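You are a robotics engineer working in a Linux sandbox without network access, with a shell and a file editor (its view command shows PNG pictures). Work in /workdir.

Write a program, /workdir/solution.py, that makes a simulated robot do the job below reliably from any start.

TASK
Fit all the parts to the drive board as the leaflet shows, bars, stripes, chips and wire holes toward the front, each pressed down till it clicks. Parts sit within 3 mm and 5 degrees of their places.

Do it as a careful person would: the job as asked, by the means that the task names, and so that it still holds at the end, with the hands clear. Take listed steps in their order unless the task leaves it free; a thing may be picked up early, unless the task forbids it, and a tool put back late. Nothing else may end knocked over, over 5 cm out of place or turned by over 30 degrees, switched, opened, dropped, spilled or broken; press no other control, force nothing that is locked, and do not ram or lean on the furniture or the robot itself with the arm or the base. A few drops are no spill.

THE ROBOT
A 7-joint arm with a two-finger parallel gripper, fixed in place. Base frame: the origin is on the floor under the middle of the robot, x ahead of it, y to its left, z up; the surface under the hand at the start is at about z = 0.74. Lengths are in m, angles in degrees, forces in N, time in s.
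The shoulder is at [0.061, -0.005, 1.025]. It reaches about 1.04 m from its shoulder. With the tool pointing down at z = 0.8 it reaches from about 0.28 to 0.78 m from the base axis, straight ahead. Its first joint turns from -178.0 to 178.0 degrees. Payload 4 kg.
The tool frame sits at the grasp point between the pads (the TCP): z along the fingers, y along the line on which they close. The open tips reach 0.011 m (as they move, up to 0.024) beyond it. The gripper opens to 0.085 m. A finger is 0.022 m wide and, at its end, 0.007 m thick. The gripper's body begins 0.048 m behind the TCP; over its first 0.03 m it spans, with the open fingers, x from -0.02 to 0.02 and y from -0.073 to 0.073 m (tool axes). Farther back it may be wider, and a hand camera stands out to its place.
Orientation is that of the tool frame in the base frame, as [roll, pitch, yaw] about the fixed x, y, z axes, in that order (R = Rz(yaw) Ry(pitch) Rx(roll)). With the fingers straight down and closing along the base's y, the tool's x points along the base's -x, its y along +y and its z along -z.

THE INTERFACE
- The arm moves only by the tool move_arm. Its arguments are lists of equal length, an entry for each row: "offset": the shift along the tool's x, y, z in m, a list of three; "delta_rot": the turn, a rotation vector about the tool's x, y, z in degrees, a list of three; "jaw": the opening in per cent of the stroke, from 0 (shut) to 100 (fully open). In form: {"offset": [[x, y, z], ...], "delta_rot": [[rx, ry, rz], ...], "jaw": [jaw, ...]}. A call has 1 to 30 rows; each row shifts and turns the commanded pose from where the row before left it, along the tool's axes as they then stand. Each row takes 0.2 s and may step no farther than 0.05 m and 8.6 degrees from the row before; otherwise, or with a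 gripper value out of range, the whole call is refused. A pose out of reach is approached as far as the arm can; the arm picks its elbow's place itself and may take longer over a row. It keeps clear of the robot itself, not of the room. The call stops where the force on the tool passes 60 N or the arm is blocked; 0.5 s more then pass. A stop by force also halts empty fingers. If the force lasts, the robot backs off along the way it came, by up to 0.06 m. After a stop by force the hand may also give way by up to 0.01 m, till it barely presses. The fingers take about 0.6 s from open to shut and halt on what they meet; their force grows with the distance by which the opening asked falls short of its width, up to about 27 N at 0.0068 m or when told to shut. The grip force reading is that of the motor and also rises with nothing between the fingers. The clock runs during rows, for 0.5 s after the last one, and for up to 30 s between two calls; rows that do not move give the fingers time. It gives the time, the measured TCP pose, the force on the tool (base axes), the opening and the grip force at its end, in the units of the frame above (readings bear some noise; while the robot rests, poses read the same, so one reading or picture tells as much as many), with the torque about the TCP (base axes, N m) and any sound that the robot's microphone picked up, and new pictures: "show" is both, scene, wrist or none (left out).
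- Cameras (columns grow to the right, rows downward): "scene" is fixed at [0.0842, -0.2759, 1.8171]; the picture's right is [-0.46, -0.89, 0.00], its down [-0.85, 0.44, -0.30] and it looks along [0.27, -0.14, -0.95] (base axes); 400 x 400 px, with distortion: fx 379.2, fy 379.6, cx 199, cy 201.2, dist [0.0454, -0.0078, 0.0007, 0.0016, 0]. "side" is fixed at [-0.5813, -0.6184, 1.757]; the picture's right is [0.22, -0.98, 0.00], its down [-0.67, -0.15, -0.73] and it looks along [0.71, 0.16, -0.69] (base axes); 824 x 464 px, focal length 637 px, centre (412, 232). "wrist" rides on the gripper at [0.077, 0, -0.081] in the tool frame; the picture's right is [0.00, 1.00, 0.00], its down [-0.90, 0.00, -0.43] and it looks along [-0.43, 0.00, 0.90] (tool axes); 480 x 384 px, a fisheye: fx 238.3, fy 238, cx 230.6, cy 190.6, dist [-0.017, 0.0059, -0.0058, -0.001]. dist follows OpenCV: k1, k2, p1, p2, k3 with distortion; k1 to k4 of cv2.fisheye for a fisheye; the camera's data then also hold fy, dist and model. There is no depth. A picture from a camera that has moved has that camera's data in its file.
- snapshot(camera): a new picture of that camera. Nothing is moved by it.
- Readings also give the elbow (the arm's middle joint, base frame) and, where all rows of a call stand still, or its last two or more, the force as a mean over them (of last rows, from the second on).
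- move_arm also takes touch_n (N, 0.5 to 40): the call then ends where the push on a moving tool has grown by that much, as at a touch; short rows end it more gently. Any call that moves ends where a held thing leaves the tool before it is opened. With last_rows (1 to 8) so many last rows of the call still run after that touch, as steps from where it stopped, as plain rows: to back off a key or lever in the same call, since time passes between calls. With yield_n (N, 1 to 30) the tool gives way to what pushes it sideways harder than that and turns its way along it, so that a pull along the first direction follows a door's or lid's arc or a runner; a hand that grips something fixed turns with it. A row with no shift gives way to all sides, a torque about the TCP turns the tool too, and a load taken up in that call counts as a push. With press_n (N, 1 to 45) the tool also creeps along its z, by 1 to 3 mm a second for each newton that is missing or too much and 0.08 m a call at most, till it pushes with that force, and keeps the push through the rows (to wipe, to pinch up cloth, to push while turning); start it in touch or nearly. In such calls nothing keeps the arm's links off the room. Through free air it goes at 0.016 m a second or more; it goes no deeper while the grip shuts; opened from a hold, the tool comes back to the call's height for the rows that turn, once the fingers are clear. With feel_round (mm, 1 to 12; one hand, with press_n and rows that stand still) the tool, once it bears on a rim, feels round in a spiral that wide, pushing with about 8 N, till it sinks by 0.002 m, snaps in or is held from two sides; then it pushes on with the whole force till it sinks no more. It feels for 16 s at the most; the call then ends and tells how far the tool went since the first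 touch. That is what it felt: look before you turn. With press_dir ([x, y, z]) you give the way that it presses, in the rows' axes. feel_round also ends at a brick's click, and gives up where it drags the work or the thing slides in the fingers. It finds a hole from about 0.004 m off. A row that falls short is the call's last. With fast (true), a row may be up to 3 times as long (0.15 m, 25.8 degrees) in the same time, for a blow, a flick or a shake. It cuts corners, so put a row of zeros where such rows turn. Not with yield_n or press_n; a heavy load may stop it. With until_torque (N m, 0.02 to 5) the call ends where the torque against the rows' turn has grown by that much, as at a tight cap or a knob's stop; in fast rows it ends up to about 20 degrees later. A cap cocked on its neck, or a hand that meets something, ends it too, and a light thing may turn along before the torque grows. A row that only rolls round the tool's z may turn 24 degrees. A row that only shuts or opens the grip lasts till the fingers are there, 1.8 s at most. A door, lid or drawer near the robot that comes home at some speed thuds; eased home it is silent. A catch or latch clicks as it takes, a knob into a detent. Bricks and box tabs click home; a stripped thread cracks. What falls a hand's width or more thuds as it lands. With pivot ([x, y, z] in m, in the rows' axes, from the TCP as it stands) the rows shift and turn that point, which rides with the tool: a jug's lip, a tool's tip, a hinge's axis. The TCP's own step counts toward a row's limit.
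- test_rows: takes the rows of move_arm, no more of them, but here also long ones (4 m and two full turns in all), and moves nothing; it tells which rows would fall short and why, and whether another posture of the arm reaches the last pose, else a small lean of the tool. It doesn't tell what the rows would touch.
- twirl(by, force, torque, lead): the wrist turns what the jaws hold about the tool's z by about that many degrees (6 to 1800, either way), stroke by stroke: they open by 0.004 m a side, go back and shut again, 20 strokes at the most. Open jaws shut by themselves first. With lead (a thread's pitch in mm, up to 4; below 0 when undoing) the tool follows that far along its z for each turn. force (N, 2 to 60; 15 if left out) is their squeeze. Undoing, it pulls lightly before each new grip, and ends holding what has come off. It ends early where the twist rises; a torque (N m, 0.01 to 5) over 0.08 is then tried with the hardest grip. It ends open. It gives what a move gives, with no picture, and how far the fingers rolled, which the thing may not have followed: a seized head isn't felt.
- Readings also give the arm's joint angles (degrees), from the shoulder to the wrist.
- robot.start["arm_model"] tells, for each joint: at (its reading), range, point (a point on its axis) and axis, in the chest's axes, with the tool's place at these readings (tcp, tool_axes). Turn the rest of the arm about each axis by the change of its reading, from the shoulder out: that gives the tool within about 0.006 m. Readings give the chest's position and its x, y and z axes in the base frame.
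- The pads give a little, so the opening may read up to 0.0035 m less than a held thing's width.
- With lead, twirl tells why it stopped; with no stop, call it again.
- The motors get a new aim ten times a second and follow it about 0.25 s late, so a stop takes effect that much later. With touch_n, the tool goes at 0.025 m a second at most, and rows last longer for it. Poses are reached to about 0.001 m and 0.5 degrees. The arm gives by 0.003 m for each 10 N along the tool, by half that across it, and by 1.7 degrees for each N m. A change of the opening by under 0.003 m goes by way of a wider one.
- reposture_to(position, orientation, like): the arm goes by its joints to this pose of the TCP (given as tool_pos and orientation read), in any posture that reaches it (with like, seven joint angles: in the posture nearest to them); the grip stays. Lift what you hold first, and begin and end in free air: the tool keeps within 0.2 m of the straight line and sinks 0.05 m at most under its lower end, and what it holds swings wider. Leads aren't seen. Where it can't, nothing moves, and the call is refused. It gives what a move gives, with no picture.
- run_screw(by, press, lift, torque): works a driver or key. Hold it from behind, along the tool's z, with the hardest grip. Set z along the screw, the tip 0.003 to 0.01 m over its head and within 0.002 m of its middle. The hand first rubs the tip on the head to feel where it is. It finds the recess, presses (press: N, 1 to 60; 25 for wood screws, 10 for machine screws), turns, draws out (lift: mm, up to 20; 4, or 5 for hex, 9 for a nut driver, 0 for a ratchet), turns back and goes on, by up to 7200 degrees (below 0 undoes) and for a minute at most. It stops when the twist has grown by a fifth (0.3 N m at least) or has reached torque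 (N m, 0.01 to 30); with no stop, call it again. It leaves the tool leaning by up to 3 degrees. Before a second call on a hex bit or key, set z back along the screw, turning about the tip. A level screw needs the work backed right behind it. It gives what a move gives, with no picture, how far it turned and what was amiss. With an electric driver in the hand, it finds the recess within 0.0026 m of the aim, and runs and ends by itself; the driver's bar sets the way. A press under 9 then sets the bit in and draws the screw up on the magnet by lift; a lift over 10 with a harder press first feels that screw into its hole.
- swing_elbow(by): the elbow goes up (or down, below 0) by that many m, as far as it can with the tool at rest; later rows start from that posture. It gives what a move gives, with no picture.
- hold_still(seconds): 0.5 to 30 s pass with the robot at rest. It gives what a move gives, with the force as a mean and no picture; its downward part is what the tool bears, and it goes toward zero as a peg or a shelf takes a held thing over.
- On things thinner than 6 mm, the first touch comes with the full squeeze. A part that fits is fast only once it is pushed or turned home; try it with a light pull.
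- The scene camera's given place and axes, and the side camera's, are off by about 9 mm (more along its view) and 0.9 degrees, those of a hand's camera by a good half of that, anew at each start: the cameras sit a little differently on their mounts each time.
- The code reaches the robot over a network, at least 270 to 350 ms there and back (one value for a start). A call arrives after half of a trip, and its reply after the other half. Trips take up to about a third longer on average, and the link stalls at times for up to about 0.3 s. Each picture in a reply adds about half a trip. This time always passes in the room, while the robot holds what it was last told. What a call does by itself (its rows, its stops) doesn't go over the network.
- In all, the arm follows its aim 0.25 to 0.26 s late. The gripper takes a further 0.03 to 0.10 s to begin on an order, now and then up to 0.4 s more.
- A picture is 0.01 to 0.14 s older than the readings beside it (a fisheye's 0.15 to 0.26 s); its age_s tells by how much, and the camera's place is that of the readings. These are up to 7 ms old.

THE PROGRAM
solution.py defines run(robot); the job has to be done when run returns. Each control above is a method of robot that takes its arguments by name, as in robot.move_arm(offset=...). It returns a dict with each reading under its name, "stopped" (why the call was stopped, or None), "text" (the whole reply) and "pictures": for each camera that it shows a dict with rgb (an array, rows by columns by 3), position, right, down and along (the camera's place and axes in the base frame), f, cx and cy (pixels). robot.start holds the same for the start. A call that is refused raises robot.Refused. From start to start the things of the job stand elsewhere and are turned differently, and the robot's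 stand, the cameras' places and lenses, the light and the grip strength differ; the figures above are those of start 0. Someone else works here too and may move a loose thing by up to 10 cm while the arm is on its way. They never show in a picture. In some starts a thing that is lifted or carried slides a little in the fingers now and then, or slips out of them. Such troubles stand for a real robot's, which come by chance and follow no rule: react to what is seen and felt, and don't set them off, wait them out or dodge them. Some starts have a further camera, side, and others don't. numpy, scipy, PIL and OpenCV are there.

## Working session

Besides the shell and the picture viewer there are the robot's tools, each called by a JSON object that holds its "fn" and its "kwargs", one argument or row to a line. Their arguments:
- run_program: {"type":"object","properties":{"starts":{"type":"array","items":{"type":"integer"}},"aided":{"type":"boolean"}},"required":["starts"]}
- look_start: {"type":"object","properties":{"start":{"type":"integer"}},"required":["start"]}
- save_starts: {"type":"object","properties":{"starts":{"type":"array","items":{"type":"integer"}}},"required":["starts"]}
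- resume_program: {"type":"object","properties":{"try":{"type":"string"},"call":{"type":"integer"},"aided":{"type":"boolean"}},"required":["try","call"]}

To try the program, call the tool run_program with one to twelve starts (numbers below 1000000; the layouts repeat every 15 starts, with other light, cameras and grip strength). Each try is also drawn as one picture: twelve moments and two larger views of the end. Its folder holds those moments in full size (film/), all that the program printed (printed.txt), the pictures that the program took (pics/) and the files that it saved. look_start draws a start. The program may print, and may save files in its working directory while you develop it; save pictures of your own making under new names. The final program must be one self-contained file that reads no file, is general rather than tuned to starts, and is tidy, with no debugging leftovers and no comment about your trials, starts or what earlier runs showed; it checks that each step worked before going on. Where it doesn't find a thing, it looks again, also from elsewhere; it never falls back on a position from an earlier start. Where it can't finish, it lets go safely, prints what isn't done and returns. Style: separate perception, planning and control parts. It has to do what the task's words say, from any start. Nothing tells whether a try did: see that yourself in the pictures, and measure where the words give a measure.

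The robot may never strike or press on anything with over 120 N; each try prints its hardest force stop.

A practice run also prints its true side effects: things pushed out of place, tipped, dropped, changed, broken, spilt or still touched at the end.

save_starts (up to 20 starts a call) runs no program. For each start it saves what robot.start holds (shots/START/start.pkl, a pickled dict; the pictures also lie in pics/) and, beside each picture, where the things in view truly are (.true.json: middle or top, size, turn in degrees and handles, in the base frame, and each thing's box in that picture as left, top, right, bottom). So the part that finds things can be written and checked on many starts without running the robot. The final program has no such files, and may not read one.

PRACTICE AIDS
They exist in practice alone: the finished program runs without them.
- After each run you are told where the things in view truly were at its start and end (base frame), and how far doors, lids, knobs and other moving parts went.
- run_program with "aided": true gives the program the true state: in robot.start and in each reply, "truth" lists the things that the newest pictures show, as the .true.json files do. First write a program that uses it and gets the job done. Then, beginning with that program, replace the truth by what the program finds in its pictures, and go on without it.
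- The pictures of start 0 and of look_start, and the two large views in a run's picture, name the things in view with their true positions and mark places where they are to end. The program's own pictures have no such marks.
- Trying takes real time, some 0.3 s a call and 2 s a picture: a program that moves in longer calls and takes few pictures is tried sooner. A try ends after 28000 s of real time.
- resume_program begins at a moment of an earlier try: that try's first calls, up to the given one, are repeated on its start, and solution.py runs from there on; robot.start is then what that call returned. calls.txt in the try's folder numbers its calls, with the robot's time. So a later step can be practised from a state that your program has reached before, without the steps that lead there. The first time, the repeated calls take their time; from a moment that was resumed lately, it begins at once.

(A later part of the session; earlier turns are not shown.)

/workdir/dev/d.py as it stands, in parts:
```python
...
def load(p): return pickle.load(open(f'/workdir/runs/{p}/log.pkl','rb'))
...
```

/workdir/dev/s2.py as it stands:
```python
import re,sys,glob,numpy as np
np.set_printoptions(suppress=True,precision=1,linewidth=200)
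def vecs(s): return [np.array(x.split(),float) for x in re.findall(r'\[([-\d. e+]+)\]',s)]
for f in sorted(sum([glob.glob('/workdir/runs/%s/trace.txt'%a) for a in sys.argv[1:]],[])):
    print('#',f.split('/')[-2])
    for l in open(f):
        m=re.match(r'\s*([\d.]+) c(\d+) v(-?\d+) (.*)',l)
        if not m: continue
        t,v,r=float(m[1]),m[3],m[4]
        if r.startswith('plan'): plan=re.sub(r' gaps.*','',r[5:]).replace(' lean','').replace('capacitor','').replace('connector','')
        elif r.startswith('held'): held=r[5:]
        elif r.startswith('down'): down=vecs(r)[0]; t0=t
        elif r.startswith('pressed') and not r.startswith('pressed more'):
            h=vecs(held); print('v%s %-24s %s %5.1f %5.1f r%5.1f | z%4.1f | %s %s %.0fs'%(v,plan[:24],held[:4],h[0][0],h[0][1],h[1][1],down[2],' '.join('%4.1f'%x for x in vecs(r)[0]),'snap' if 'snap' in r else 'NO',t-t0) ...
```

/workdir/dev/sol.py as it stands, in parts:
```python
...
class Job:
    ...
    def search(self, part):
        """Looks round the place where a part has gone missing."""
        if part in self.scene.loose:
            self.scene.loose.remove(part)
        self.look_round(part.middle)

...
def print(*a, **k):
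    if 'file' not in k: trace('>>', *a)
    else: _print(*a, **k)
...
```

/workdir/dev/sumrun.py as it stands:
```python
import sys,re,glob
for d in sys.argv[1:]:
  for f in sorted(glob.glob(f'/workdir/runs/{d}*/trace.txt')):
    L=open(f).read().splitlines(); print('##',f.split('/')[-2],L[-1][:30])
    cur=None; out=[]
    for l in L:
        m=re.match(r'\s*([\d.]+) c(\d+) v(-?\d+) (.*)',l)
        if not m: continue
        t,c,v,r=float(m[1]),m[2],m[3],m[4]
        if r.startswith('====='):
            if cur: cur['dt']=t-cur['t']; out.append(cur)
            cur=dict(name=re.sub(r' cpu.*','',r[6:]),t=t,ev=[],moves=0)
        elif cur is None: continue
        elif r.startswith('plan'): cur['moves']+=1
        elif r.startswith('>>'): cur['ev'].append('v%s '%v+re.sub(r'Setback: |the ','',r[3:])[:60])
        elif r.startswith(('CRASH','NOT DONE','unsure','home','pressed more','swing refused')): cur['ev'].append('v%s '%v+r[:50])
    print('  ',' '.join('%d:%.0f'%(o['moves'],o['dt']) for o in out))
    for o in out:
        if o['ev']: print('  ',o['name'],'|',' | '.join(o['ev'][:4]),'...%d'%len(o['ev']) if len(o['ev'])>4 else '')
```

```bash
cd /workdir; python3 dev/sumrun.py 014_start8 014_start9 014_start11 2>&1 | cut -c1-220 | head -120; cd dev; python3 s2.py 014_start8 014_start9 014_start11 014_start0 2>&1 | cut -c1-200 | tail -100
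```

```text
## 014_start8 3087.1 c1610 v271 ===== end
   1:104 2:126 2:134 3:198 3:190 1:68 1:64 1:59 1:94 1:86 1:53 1:219 2:646 1:73 1:60 1:84 2:264 4:371 1:101
   3 blue fuse | v41 blue fuse has slid too far in fingers. 
   4 orange fuse | v53 orange fuse has slid too far in fingers. 
   11 red card | v94 red card is not where it was. | v100 red card is not where it was. | v108 red card is not where it was. | v112 pressed more [ 0.7  1.7 -0.3] [-1.  -0.3 17.3] ['h 
   12 purple card | v127 pressed more [ 1.3 -0.6  2.5] [-0.4  5.5 19.4] [] | v131 purple card is not where it was. | v135 purple card is not where it was. | v142 purple card is not where it was. ...9
   16 round capacitor | v219 pressed more [4.5 0.4 1. ] [-4.2  4.5 14.7] [] | v224 round capacitor is not where it was. 
   17 round capacitor | v235 round capacitor is not where it was. | v255 round capacitor is not where it was. 
## 014_start9 2222.2 c1119 v163 ===== end
   1:95 1:74 2:125 2:133 2:111 1:56 1:87 1:66 1:56 1:61 2:156 1:71 1:80 1:55 2:126 2:317 2:139 3:267 1:56
   2 red fuse | v26 arm was stopped on its way (None). 
   12 purple card | v91 pressed more [ 1.   0.9 -0.1] [-1.9 -3.2 19.2] ['h 
   14 power module | v99 power module has slid too far in fingers. 
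   15 heat sink | v108 heat sink is not where it was. | v114 heat sink lies otherwise than it seemed. | v120 heat sink is not where it was. | v125 heat sink is not where it was. ...5
   16 round capacitor | v138 round capacitor lies otherwise than it seemed. 
   17 round capacitor | v155 round capacitor does not go into its socket. 
## 014_start11 2618.7 c1302 v198 ===== end
   2:150 3:254 2:117 2:122 3:151 2:130 1:62 1:50 1:91 1:53 1:95 1:91 1:64 1:82 1:54 1:59 4:533 2:272 1:94
   4 orange fuse | v65 orange fuse is not where it was. 
   11 red card | v109 red card is not where it was. 
   16 round capacitor | v137 pressed more [ 1.7 -1.8  1.1] [-4.4  5.1 15. ] [] | v141 round capacitor is not where it was. | v147 arm was stopped on its way (None). | v147 arm was stopped on its way (None). ...12
   17 round capacitor | v182 round capacitor lies otherwise than it seemed. 
# 014_start0
v19 film  x w32 -30>60       0.76  -1.2   1.1 r  1.1 | z 4.3 | -0.7  0.6 -0.7 snap 3s
v221 red fuse x w28 60>-30    0.76  -0.1   0.3 r -5.0 | z24.6 |  1.4  2.1 10.0 NO 4s
v222 red fuse x w28 60>-30    0.79  -1.6   0.2 r -6.7 | z13.9 |  3.5 -0.4  8.5 NO 4s
v223 red fuse x w28 60>-30    0.64   0.0   0.1 r -0.8 | z13.9 |  3.9 -2.7 -0.7 snap 17s
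v228 blue fuse x w28 45>-45   0.86  -1.3   0.1 r  0.9 | z33.0 | -1.4 -0.6 20.2 NO 9s
v229 blue fuse x w28 45>-45   0.66  -0.9   0.2 r  0.4 | z19.8 |  2.6 -0.2  9.8 NO 5s
v230 blue fuse x w28 45>-45   0.71  -0.8   0.0 r  1.7 | z 9.1 | -8.7 -1.3 -2.5 NO 18s
v243 blue fuse x w28 22>-30   0.75  -1.4   0.5 r -0.2 | z 6.7 |  1.2 -1.5 -1.1 snap 11s
v259 orange fuse x w28 45>-45 0.79  -1.0  -0.3 r  1.3 | z 8.1 |  0.2  0.4 -0.9 snap 12s
v263 3-way  x w25 16>15       0.60  -0.7   0.5 r  2.0 | z 7.4 | -0.1  1.1  0.8 snap 4s
v268 2-way  y w15 -7>-8       0.63   0.1   1.1 r  0.6 | z 6.6 | -0.2 -0.1  0.5 snap 4s
v276 4-way  y w15 -0>0        0.47  -0.5   0.6 r -1.5 | z 6.7 |  0.1 -0.6 -0.4 snap 4s
v280 relay y w22 -0>-0        0.57  -0.4  -0.7 r  4.5 | z 6.1 | -0.3  0.2  0.9 snap 3s
v287 relay x w22 -22>-23      0.56  -2.1   0.5 r  4.4 | z 9.5 |  1.8 -1.8  2.5 NO 10s
v791 purple card x w40 7>8    0.68  -0.3   0.8 r -0.3 | z 6.1 | -0.8  0.1  0.6 snap 7s
v1025 power module x w36 0>-0  0.78  -0.9   0.9 r  0.7 | z 7.1 | -0.3 -0.4  1.2 snap 9s
v1033 round  y w25 0>0         0.57  -0.5   1.4 r  0.3 | z 5.3 | -0.2  0.8 -0.0 snap 4s
v1048 round  y w25 -0>-0       0.60  -0.6  -0.2 r -0.3 | z 5.6 | -0.0 -1.2  0.6 snap 5s
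v1052 transformer x w42 16>15  0.62   0.1   0.7 r -1.3 | z 8.1 |  1.1 -1.0  2.7 snap 5s
# 014_start11
v23 film  x w32 53>-38       0.61  -1.5  -0.5 r  1.7 | z 6.6 | -0.6 -1.1 -0.4 snap 5s
v40 film  x w32 -45>45       0.74  -2.5  -1.3 r -6.8 | z 7.7 | -0.6  1.2  0.3 snap 10s
v47 red fuse x w28 58>-30    0.86  -0.6  -0.8 r -2.2 | z 6.6 | -0.6  1.4  0.3 snap 10s
v55 blue fuse x w28 56>-30   0.81  -0.5  -0.9 r -3.1 | z 6.7 |  0.2  0.2 -0.5 snap 11s
v69 orange fuse x w28 43>-45 0.75  -1.7   1.6 r -0.6 | z 7.5 |  0.2  0.2 -0.4 snap 7s
v78 3-way  y w15 0>0         0.57  -0.4   0.7 r  0.6 | z 6.3 |  0.3  0.2  0.4 snap 8s
v82 2-way  y w15 -6>-8       0.68   1.4   0.3 r  3.4 | z 6.8 | -0.5 -1.0 -0.2 snap 8s
v86 4-way  y w15 0>0         0.53  -0.0   0.7 r -0.2 | z 5.9 |  0.5  0.8 -0.5 snap 4s
v93 relay x w22 0>-0         0.64  -1.1   0.3 r  0.7 | z 9.3 |  0.5 -1.2  1.5 snap 3s
v97 relay y w22 0>0          0.51  -1.4   0.2 r -2.2 | z 6.8 |  0.7  0.6  1.3 snap 3s
v104 relay y w22 23>23        0.56  -0.7   0.6 r  6.8 | z 7.6 | -0.2 -0.5  0.6 snap 6s
v113 red card y w2 0>0        0.64  -0.3   0.6 r  0.5 | z 6.9 | -0.4 -1.0  0.9 snap 4s
v118 purple card y w2 0>-0    0.59  -0.4  -0.5 r  0.5 | z 6.0 | -0.6 -0.2  0.5 snap 3s
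v125 ring inductor y w11 7>8  0.54  -1.3   0.2 r -0.8 | z 6.5 |  0.2 -0.0  0.9 snap 3s
v129 power module y w24 -0>-0 0.71  -0.5   0.1 r  0.3 | z 5.4 | -0.1 -0.7  0.3 snap 4s
v137 round  x w25 0>-0        0.59  -1.3  -0.5 r -0.7 | z 6.9 |  1.6 -1.8  1.2 NO 15s
v189 round  x w25 -0>-0       0.55  -1.1  -0.8 r -2.0 | z 8.1 | -2.9  1.3  3.3 NO 18s
v190 round  x w25 -0>-0       0.61  -0.0   0.1 r  0.9 | z 6.0 | -1.9 -0.6  3.9 NO 17s
v191 round  x w25 -0>-0       0.59  -0.2  -0.2 r  1.6 | z 7.4 |  1.0 -2.0  0.9 snap 14s
v198 transformer x w42 0>-0   0.73  -1.7  -0.6 r  1.4 | z10.4 |  0.8 -0.7  2.8 snap 4s
# 014_start8
v18 film  x w32 -30>60       0.71  -0.5   1.4 r  1.3 | z 4.3 | -0.4  0.0 -0.6 snap 3s
v26 film  x w32 -45>45       0.81   2.4   1.0 r  7.9 | z 6.4 |  0.7 -1.7 -0.8 snap 11s
v34 red fuse x w28 60>-30    0.81  -0.9   0.7 r -1.9 | z 6.6 | -0.7 -0.2 -0.8 snap 12s
v45 blue fuse x w28 60>-30   0.84  -1.2   0.4 r -2.8 | z10.9 | -0.8  0.1 -0.7 snap 6s
v57 orange fuse x w28 60>-30 0.83  -0.4   1.7 r -2.4 | z11.1 | -0.1 -0.9 -0.5 snap 3s
v62 3-way  y w15 -7>-8       0.63  -1.1   1.3 r -1.3 | z 9.8 |  1.7  0.8  2.6 snap 4s
v66 2-way  y w15 -8>-8       0.54  -0.3  -0.9 r  0.8 | z 6.1 |  0.2  0.7  0.4 snap 10s
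v70 4-way  y w15 -0>-0       0.51  -0.9   1.3 r -0.1 | z 7.9 |  0.9  0.8  1.9 snap 8s
v77 relay y w22 -0>0         0.68  -1.1  -0.8 r -2.1 | z 6.5 |  1.1  0.5  1.3 snap 7s
v84 relay y w22 -0>-0        0.55   0.1   1.2 r  0.4 | z 6.3 |  0.4 -0.0  1.0 snap 4s
v88 relay y w22 -0>-0        0.47  -1.4   0.9 r  0.9 | z 5.9 | -0.1  1.4  0.0 snap 3s
v112 red card y w2 -0>0       0.70  -1.0  -0.5 r  7.3 | z 6.3 | -1.9  0.6  2.2 NO 17s
v126 purple card y w2 -0>-0   0.71  -0.0   0.7 r 14.7 | z 5.4 |  1.6  0.7  4.0 NO 18s
v127 purple card y w2 -0>-0   0.62   0.1   0.4 r  0.8 | z 4.2 |  1.1 -0.5  2.8 NO 18s
v195 purple card y w2 8>0     0.65  -0.1  -0.7 r  0.3 | z 6.1 |  0.4 -0.1  0.8 snap 3s
v201 ring inductor y w11 -0>0 0.59   0.2  -0.0 r  0.5 | z 5.7 |  0.8  1.2  0.1 snap 4s
v205 power module y w24 0>0   0.80   0.5  -0.6 r  0.2 | z 5.3 |  0.7  0.2 -0.4 snap 3s
v212 heat sink x w40 -0>0     0.71  -0.8   0.8 r -0.7 | z 1.6 |  0.6 -0.7  0.9 snap 2s
v219 round  x w25 0>-0        0.54  -0.6   1.0 r  6.5 | z 7.0 |  4.4  0.4  1.1 NO 8s
v231 round  x w25 -0>-0       0.74  -1.9   1.1 r  9.1 | z 6.8 | -1.8  0.4 -0.3 snap 5s
v264 round  y w25 -0>0        0.62  -0.3  -0.4 r -0.1 | z 5.8 |  0.4  0.3 -0.1 snap 4s
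v271 transformer y w37 15>15  0.75  -1.4   1.1 r -0.4 | z 7.9 |  1.3  1.4  2.7 snap 11s
# 014_start9
v19 film  x w32 45>-45       0.65   0.0  -0.5 r  9.2 | z 5.2 | -1.1 -1.7 -1.0 snap 3s
v23 film  x w32 -45>45       0.75  -2.5  -1.0 r -6.1 | z 7.6 | -4.9  0.5  0.4 snap 8s
v30 red fuse x w28 -45>45    0.60   0.0  -1.2 r -0.8 | z 7.1 | -0.2  0.0 -2.0 snap 4s
v38 blue fuse x w28 60>-30   0.75  -0.1  -0.8 r -2.3 | z 7.3 |  1.9 -0.3 -0.2 snap 3s
v46 orange fuse x w28 60>-30 0.79   0.0  -0.9 r -3.0 | z 7.1 |  2.0 -1.0 -0.6 snap 8s
v50 3-way  y w15 -7>-8       0.59  -1.1   0.6 r  1.4 | z 6.8 | -0.2  1.1  0.9 snap 4s
v57 2-way  y w15 60>-30      0.53  -1.0   0.1 r  0.3 | z 7.2 | -0.0 -0.9  0.7 snap 6s
v62 4-way  y w15 0>-0        0.63  -0.3  -0.1 r -0.7 | z 7.6 | -0.0  0.5  1.5 snap 5s
v66 relay x w22 -0>-0        0.61  -0.0   0.6 r -0.9 | z 6.5 | -0.8 -1.0  0.5 snap 3s
v70 relay y w22 -25>-23      0.59   0.1   0.1 r  0.7 | z 7.0 |  0.2 -1.0  0.1 snap 5s
v82 relay x w22 53>-38       0.63   0.3   1.6 r  2.3 | z 6.1 | -0.1  0.4  0.3 snap 4s
v87 red card y w2 0>0        0.60  -0.3   0.0 r -0.1 | z 6.0 |  0.2 -0.4  0.8 snap 3s
v91 purple card y w2 -0>-0   0.71  -0.5   0.1 r  6.7 | z 5.1 |  0.3  1.6  1.6 NO 18s
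v95 ring inductor y w11 -0>- 0.58   0.9  -0.0 r -1.1 | z 5.3 |  0.4 -0.2 -0.2 snap 4s
v103 power module y w24 0>-0  0.71   0.8   0.1 r  0.6 | z 6.4 |  0.1 -1.1 -0.6 snap 5s
v135 heat sink x w40 2>23     0.49   1.4  -0.6 r -0.4 | z 7.7 | -1.8 -1.2  0.2 snap 6s
v145 round  x w25 -49>23      0.56  -0.2  -0.8 r -1.1 | z 6.7 | -1.0 -1.9  1.5 snap 8s
v153 round  y w25 0>-0        0.58  -0.5   0.1 r -0.2 | z 6.4 | -2.2 -1.0  6.2 NO 8s
v154 round  y w25 0>-0        0.58  -0.0   0.4 r  0.1 | z 6.3 | -2.1 -0.6  5.9 NO 8s
v155 round  y w25 0>-0        0.66  -0.1  -0.3 r  0.2 | z 6.4 | -2.8 -1.5  5.8 NO 9s
v159 round  y w25 -0>0        0.59  -0.8   0.1 r -0.5 | z 5.7 | -0.7 -0.0  0.9 snap 11s
v163 transformer y w37 7>8    0.62   0.5   0.1 r -0.9 | z 7.2 |  0.4  0.3  1.5 snap 4s
```

```bash
cd /workdir/runs; python3 - <<'E'
import re,collections
for run in ('014_start8','014_start9','014_start11'):
    T=collections.Counter(); N=collections.Counter(); last=0
    for l in open(run+'/replies.txt'):
        m=re.search(r' t: ([\d.]+)',l); k=l.split()[1]
        if k=='move_arm':
            n=int(re.search(r"'offset': (\d+)",l)[1])
            k+=' show' if 'show' in l else ' feel' if 'feel_round' in l else ' touch' if 'touch_n' in l else ' long' if n>8 else ' short'
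        N[k]+=1
        if m: T[k]+=float(m[1])-last; last=float(m[1])
    print(run,{k:(N[k],round(T[k])) for k in N})
E
grep -h lifted 014_start*/trace.txt | awk '{print $(NF-1)}' | tr -d ']' | sort -n | tr '\n' ' '; echo; cat 016_start0/printed.txt | cut -c1-150 | head -30; python3 -c "
import pickle; print(pickle.load(open('/workdir/shots/0/start.pkl','rb'))['arm_model']['range'])"
```

```text
014_start8 {'test_rows': (298, 0), 'move_arm long': (250, 1293), 'move_arm short': (594, 967), 'move_arm show': (276, 288), 'reposture_to': (6, 72), 'move_arm touch': (177, 302), 'move_arm feel': (22, 162), 'swing_elbow': (8, 33)}
014_start9 {'test_rows': (187, 0), 'move_arm long': (150, 824), 'move_arm short': (438, 775), 'move_arm show': (168, 179), 'swing_elbow': (5, 17), 'move_arm touch': (165, 294), 'move_arm feel': (22, 136), 'reposture_to': (4, 27)}
014_start11 {'test_rows': (216, 0), 'move_arm long': (182, 1051), 'move_arm short': (516, 896), 'move_arm show': (203, 208), 'move_arm touch': (180, 312), 'swing_elbow': (6, 29), 'move_arm feel': (20, 155)}
-5.3 -2.6 -2.5 -1.5 -1.5 -1.3 -1.1 -1.1 -1.1 -0.9 -0.8 -0.8 -0.8 -0.7 -0.7 -0.7 -0.7 -0.7 -0.6 -0.6 -0.6 -0.6 -0.6 -0.6 -0.6 -0.5 -0.5 -0.5 -0.4 -0.4 -0.4 -0.4 -0.4 -0.4 -0.4 -0.4 -0.3 -0.3 -0.3 -0.3 -0.2 -0.2 -0.2 -0.2 -0.2 -0.1 -0.1 -0.1 -0.1 -0.1 -0.1 -0.1             far: far: far: far: far: far: far: far: far: far: far: far: far: far: far: far: far: far: far: far: far: far: 0.1 0.1 0.2 0.2 0.3 0.3 0.3 0.3 0.4 0.4 0.5 0.5 0.5 0.6 0.6 0.6 0.7 0.7 0.8 0.8 0.9 
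closed d [0. 0. 0.] rot [ 0.1  0.  -0. ] F [0.  1.  1.8] T [ 1.5  1.6 10. ] w 15.3
press d [-0.   0.  -0.1] rot [ 0.  -0.1 -0. ] F [-2.5  0.9  8.9] T [-0.7  1.2  9. ] w 15.3
rock 4 d [-0.3  1.4 -0.2] rot [-3.6 -0.3 -0.2] F [-3.9  0.9 10.6] T [ 23.7 -11.3  11. ] w 15.3
rock 8 d [-0.1  3.1 -0.1] rot [-7.3 -0.2 -0.1] F [-4.2  0.4 10.6] T [ 44.9 -10.4   8. ] w 15.7
rock 12 d [0.1 4.5 0.3] rot [-11.3  -0.2  -0.2] F [-4.5 -0.4  9.4] T [ 34.4 -17.7 -13. ] w 15.1
rock 16 d [0.6 6.3 0.9] rot [-15.8  -0.   -0.6] F [-4.  -0.8  9.3] T [ 8.1 -7.7 -4. ] w 14.7
rock 20 d [1.2 7.2 2. ] rot [-20.3  -0.2  -0.5] F [-4.3 -0.5 10.9] T [-10.2  -9.5  -5. ] w 14.7
rock 24 d [2.  9.  2.4] rot [-24.3  -0.2  -0.4] F [-1.4 -1.   8.3] T [-11.2  -6.   -1. ] w 14.7
rock 28 d [ 2.3 11.1  1.4] rot [-28.3  -0.1  -0.1] F [-4.4 -0.3 10.6] T [-15.8  -0.5  -2. ] w 14.7
up d [ 2.2 11.1  1.4] rot [-28.4  -0.   -0.3] F [-2.  -0.   7.5] T [-1.7  4.7  2. ] w 14.7
up d [ 2.2 11.1  1.4] rot [-28.5   0.1  -0.3] F [-1.1 -1.7  3. ] T [-9.6  2.9 -3. ] w 14.7
up d [ 3.1 13.5  4.6] rot [-28.3  -0.1  -0.1] F [-0.1 -0.1 -0.1] T [2.2 0.4 1. ] w 14.7
[[-175.0, 175.0], [-126.0, 126.0], [-175.0, 175.0], [2.0, 145.0], [-175.0, 175.0], [-117.0, 117.0], [-175.0, 175.0]]
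```

```bash
cd /workdir/runs; grep -h " see " 014_start{8,9,11,0}/trace.txt 013*/trace.txt | python3 -c "
import sys,re
import numpy as np
prev=None
for l in sys.stdin:
    m=re.match(r'\s*\S+ c\d+ v(\d+) see (.*?) (\d) at \[(.*?)\] tilt (\d+)( flat)? col (\S+) edge (\S+) top (\S+) front (\S+) moved \[(.*?)\]\[(.*?)\]',l)
    if not m: continue
    d=np.linalg.norm(np.array(m[11].split(),float)); a=np.linalg.norm(np.array(m[12].split(),float))
    if prev and int(m[3])>1 and (d>1.5 or a>3): print('v'+m[1],m[2],m[3],'prev n',prev[3],prev[6],prev[7],prev[8],prev[9],prev[10],'-> now',m[6],m[7],m[8],m[9],m[10],'moved %.1f %.0f'%(d,a))
    prev=m
" | cut -c1-170 | head -70; grep -h unwind 014_start9/trace.txt | cut -c1-200 | head -30
```

```text
v72 relay 2 prev n 1  flat 0.61 0.55 1832 19 -> now None 0.65 0.60 4191 914 moved 0.4 90
v79 relay 2 prev n 1 None 0.62 0.62 1166 376 -> now  flat 0.54 0.56 3698 659 moved 2.5 2
v137 purple card 2 prev n 1 None 0.65 0.39 4199 2297 -> now None 0.53 0.35 2109 5584 moved 3.1 4
v184 purple card 2 prev n 1 None 0.69 0.60 3877 2368 -> now  flat 0.49 0.35 9747 6302 moved 3.9 10
v191 purple card 2 prev n 1 None 0.70 0.69 4418 2606 -> now  flat 0.51 0.36 9589 6712 moved 3.1 8
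v193 purple card 2 prev n 1 None 0.25 0.52 5121 861 -> now None 0.39 0.56 10501 4449 moved 0.9 7
v217 round capacitor 5 prev n 4  flat 0.59 0.58 23398 2931 -> now  flat 0.57 0.58 22350 3939 moved 0.2 6
v226 round capacitor 2 prev n 1 None 0.46 0.55 6780 2151 -> now  flat 0.53 0.55 13411 2023 moved 1.5 2
v247 round capacitor 2 prev n 1 None 0.84 0.68 254 104 -> now  flat 0.70 0.70 847 1128 moved 2.3 3
v250 round capacitor 2 prev n 1  flat 0.83 0.61 65 164 -> now  flat 0.61 0.56 191 204 moved 0.1 45
v251 round capacitor 3 prev n 2  flat 0.61 0.56 191 204 -> now  flat 0.65 0.66 606 571 moved 6.6 180
v257 round capacitor 2 prev n 1  flat 0.83 0.62 30 56 -> now  flat 0.61 0.63 67 347 moved 6.9 180
v266 transformer 2 prev n 1 None 0.54 0.86 14821 932 -> now  flat 0.69 0.57 23494 1281 moved 4.3 7
v32 blue fuse 2 prev n 1  flat 0.91 0.88 1835 inf -> now None 0.76 0.84 4527 inf moved 0.2 3
v54 2-way connector 4 prev n 3  flat 0.72 0.68 2835 33 -> now  flat 0.69 0.72 3058 106 moved 0.1 180
v64 relay 2 prev n 1  flat 0.64 0.67 2671 152 -> now  flat 0.59 0.63 5498 521 moved 0.4 180
v72 relay 2 prev n 1  flat 0.68 0.56 2871 125 -> now  flat 0.75 0.62 4022 61 moved 0.2 180
v101 power module 2 prev n 1 None 0.73 0.53 852 98 -> now  flat 0.75 0.85 4946 1652 moved 5.7 178
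v122 heat sink 2 prev n 1 None 0.63 0.66 3926 inf -> now  flat 0.42 0.34 4123 inf moved 8.9 21
v133 heat sink 2 prev n 1 None 0.60 0.74 4456 inf -> now None 0.46 0.69 8844 inf moved 1.7 3
v137 round capacitor 2 prev n 1 None 0.81 0.67 510 838 -> now None 0.72 0.64 2498 825 moved 7.2 177
v138 round capacitor 3 prev n 2 None 0.72 0.64 2498 825 -> now None 0.69 0.67 2583 1693 moved 0.7 10
v141 round capacitor 2 prev n 1 None 0.73 0.70 2648 424 -> now None 0.80 0.60 3459 1141 moved 1.6 6
v143 round capacitor 4 prev n 3 None 0.72 0.59 4230 2633 -> now None 0.67 0.67 4794 2476 moved 0.7 10
v151 round capacitor 2 prev n 1  flat 0.56 0.63 4918 373 -> now  flat 0.42 0.60 7683 1389 moved 0.2 7
v157 round capacitor 2 prev n 1  flat 0.57 0.58 3671 549 -> now  flat 0.54 0.69 7135 339 moved 0.4 23
v158 round capacitor 3 prev n 2  flat 0.54 0.69 7135 339 -> now  flat 0.53 0.62 10113 253 moved 0.4 4
v42 red fuse 2 prev n 1  flat 0.46 0.58 1078 inf -> now None 0.50 0.72 2393 inf moved 5.4 159
v53 blue fuse 2 prev n 1  flat 0.78 0.75 2450 inf -> now None 0.71 0.69 5184 inf moved 0.3 5
v54 blue fuse 3 prev n 2 None 0.71 0.69 5184 inf -> now  flat 0.72 0.67 6422 inf moved 0.2 5
v88 relay 2 prev n 1 None 0.57 0.70 1031 484 -> now  flat 0.58 0.49 4557 751 moved 3.2 2
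v115 purple card 2 prev n 1  flat 0.41 0.57 4850 408 -> now  flat 0.43 0.52 10057 2 moved 0.6 180
v116 purple card 3 prev n 2  flat 0.43 0.52 10057 2 -> now  flat 0.49 0.61 18595 2850 moved 0.1 180
v120 ring inductor 2 prev n 1  flat 0.34 0.59 11368 inf -> now None 0.35 0.66 22387 inf moved 0.6 180
v121 ring inductor 3 prev n 2 None 0.35 0.66 22387 inf -> now  flat 0.31 0.61 31138 inf moved 0.4 180
v131 heat sink 2 prev n 1 None 0.58 0.68 4438 inf -> now  flat 0.62 0.60 7108 inf moved 3.1 180
v135 round capacitor 2 prev n 1  flat 0.49 0.56 5809 217 -> now  flat 0.49 0.60 14353 1613 moved 0.2 10
v143 round capacitor 2 prev n 1  flat 0.52 0.66 6236 205 -> now  flat 0.53 0.59 12105 954 moved 0.5 11
v144 round capacitor 3 prev n 2  flat 0.53 0.59 12105 954 -> now  flat 0.49 0.59 17719 5467 moved 0.2 11
v149 round capacitor 2 prev n 1 None 0.36 0.71 1037 4431 -> now None 0.36 0.60 1532 7332 moved 1.4 4
v157 round capacitor 2 prev n 1  flat 0.63 0.69 5414 146 -> now  flat 0.49 0.58 9376 1592 moved 0.1 17
v172 round capacitor 2 prev n 1  flat 0.66 0.67 5401 231 -> now  flat 0.47 0.58 8574 1650 moved 0.4 6
v176 round capacitor 2 prev n 1 None 0.17 0.83 3448 113 -> now  flat 0.27 0.76 6580 199 moved 1.9 1
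v178 round capacitor 2 prev n 1  flat 0.77 0.61 3665 321 -> now  flat 0.47 0.56 7147 1165 moved 0.2 6
v181 round capacitor 5 prev n 4  flat 0.41 0.54 13197 2415 -> now  flat 0.38 0.50 11134 2942 moved 0.1 8
v182 round capacitor 6 prev n 5  flat 0.38 0.50 11134 2942 -> now  flat 0.46 0.59 10819 2038 moved 0.2 8
v187 round capacitor 5 prev n 4  flat 0.42 0.47 12478 2928 -> now  flat 0.42 0.52 12367 2583 moved 0.1 3
v193 transformer 2 prev n 1  flat 0.68 0.56 14096 477 -> now  flat 0.73 0.52 21899 51 moved 0.8 180
v194 transformer 3 prev n 2  flat 0.73 0.52 21899 51 -> now  flat 0.73 0.53 32913 1300 moved 0.1 180
v16 film capacitor 2 prev n 1  flat 0.73 0.63 59 inf -> now  flat 0.72 0.74 15 inf moved 7.0 180
v21 film capacitor 2 prev n 1  flat 0.76 0.49 1182 inf -> now  flat 0.61 0.55 2866 inf moved 0.2 179
v24 film capacitor 5 prev n 4  flat 0.56 0.58 5793 inf -> now  flat 0.44 0.56 6129 inf moved 0.3 180
v233 blue fuse 2 prev n 1 None 0.70 0.46 364 inf -> now None 0.56 0.75 3142 inf moved 3.8 164
v248 orange fuse 2 prev n 1  flat 0.84 0.82 2547 inf -> now None 0.65 0.81 4676 inf moved 0.2 3
v265 2-way connector 2 prev n 1  flat 0.74 0.72 770 27 -> now  flat 0.68 0.66 2783 169 moved 0.5 180
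v716 relay 2 prev n 1 None 0.58 0.65 1599 68 -> now None 0.47 0.67 1217 225 moved 1.9 4
v717 relay 3 prev n 2 None 0.47 0.67 1217 225 -> now None 0.49 0.66 1246 56 moved 0.2 180
v719 relay 5 prev n 4 None 0.53 0.68 1437 125 -> now None 0.52 0.68 1215 194 moved 0.4 179
v768 heat sink 2 prev n 1 None 0.33 0.53 2776 inf -> now None 0.38 0.59 4635 inf moved 2.8 176
v770 heat sink 4 prev n 3 None 0.40 0.56 8470 inf -> now None 0.40 0.58 11897 inf moved 0.3 180
v778 heat sink 2 prev n 1 None 0.35 0.74 3481 inf -> now None 0.35 0.45 3604 inf moved 3.1 5
v779 heat sink 3 prev n 2 None 0.35 0.45 3604 inf -> now None 0.38 0.55 9049 inf moved 0.4 5
v1027 heat sink 2 prev n 1 None 0.60 0.82 3603 inf -> now  flat 0.55 0.61 6364 inf moved 3.3 0
v1032 round capacitor 3 prev n 2  flat 0.50 0.61 12685 1479 -> now  flat 0.51 0.63 17812 1564 moved 0.1 4
v1035 round capacitor 2 prev n 1 None 0.52 0.82 255 2604 -> now  flat 0.57 0.60 1372 7070 moved 1.3 7
v1036 round capacitor 3 prev n 2  flat 0.57 0.60 1372 7070 -> now None 0.58 0.69 5374 9356 moved 0.8 6
v1042 round capacitor 2 prev n 1 None 0.56 0.83 1551 3570 -> now  flat 0.58 0.68 4415 7018 moved 1.5 7
 262.1 c129 v23 unwind [ -34.6   52.8  -42.6  137.7  162.1   58.5 -140.5] every row is in reach
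 387.0 c201 v30 unwind [  7.   48.6   3.1 145.8  -2.3 -63.7  -3.9] would fall short: row 1, 2, 3, 4, 5, 6, 7, 8, 9, 10, 11 (row 1: joint 4 at its end (1 is at the shoulder); short by 0.014 m and 0.0 d
1973.6 c998 v149 unwind [  42.7   47.9   -2.4  124.   162.5   45.1 -174.8] every row is in reachgrep: 013*/trace.txt: No such file or directory
```

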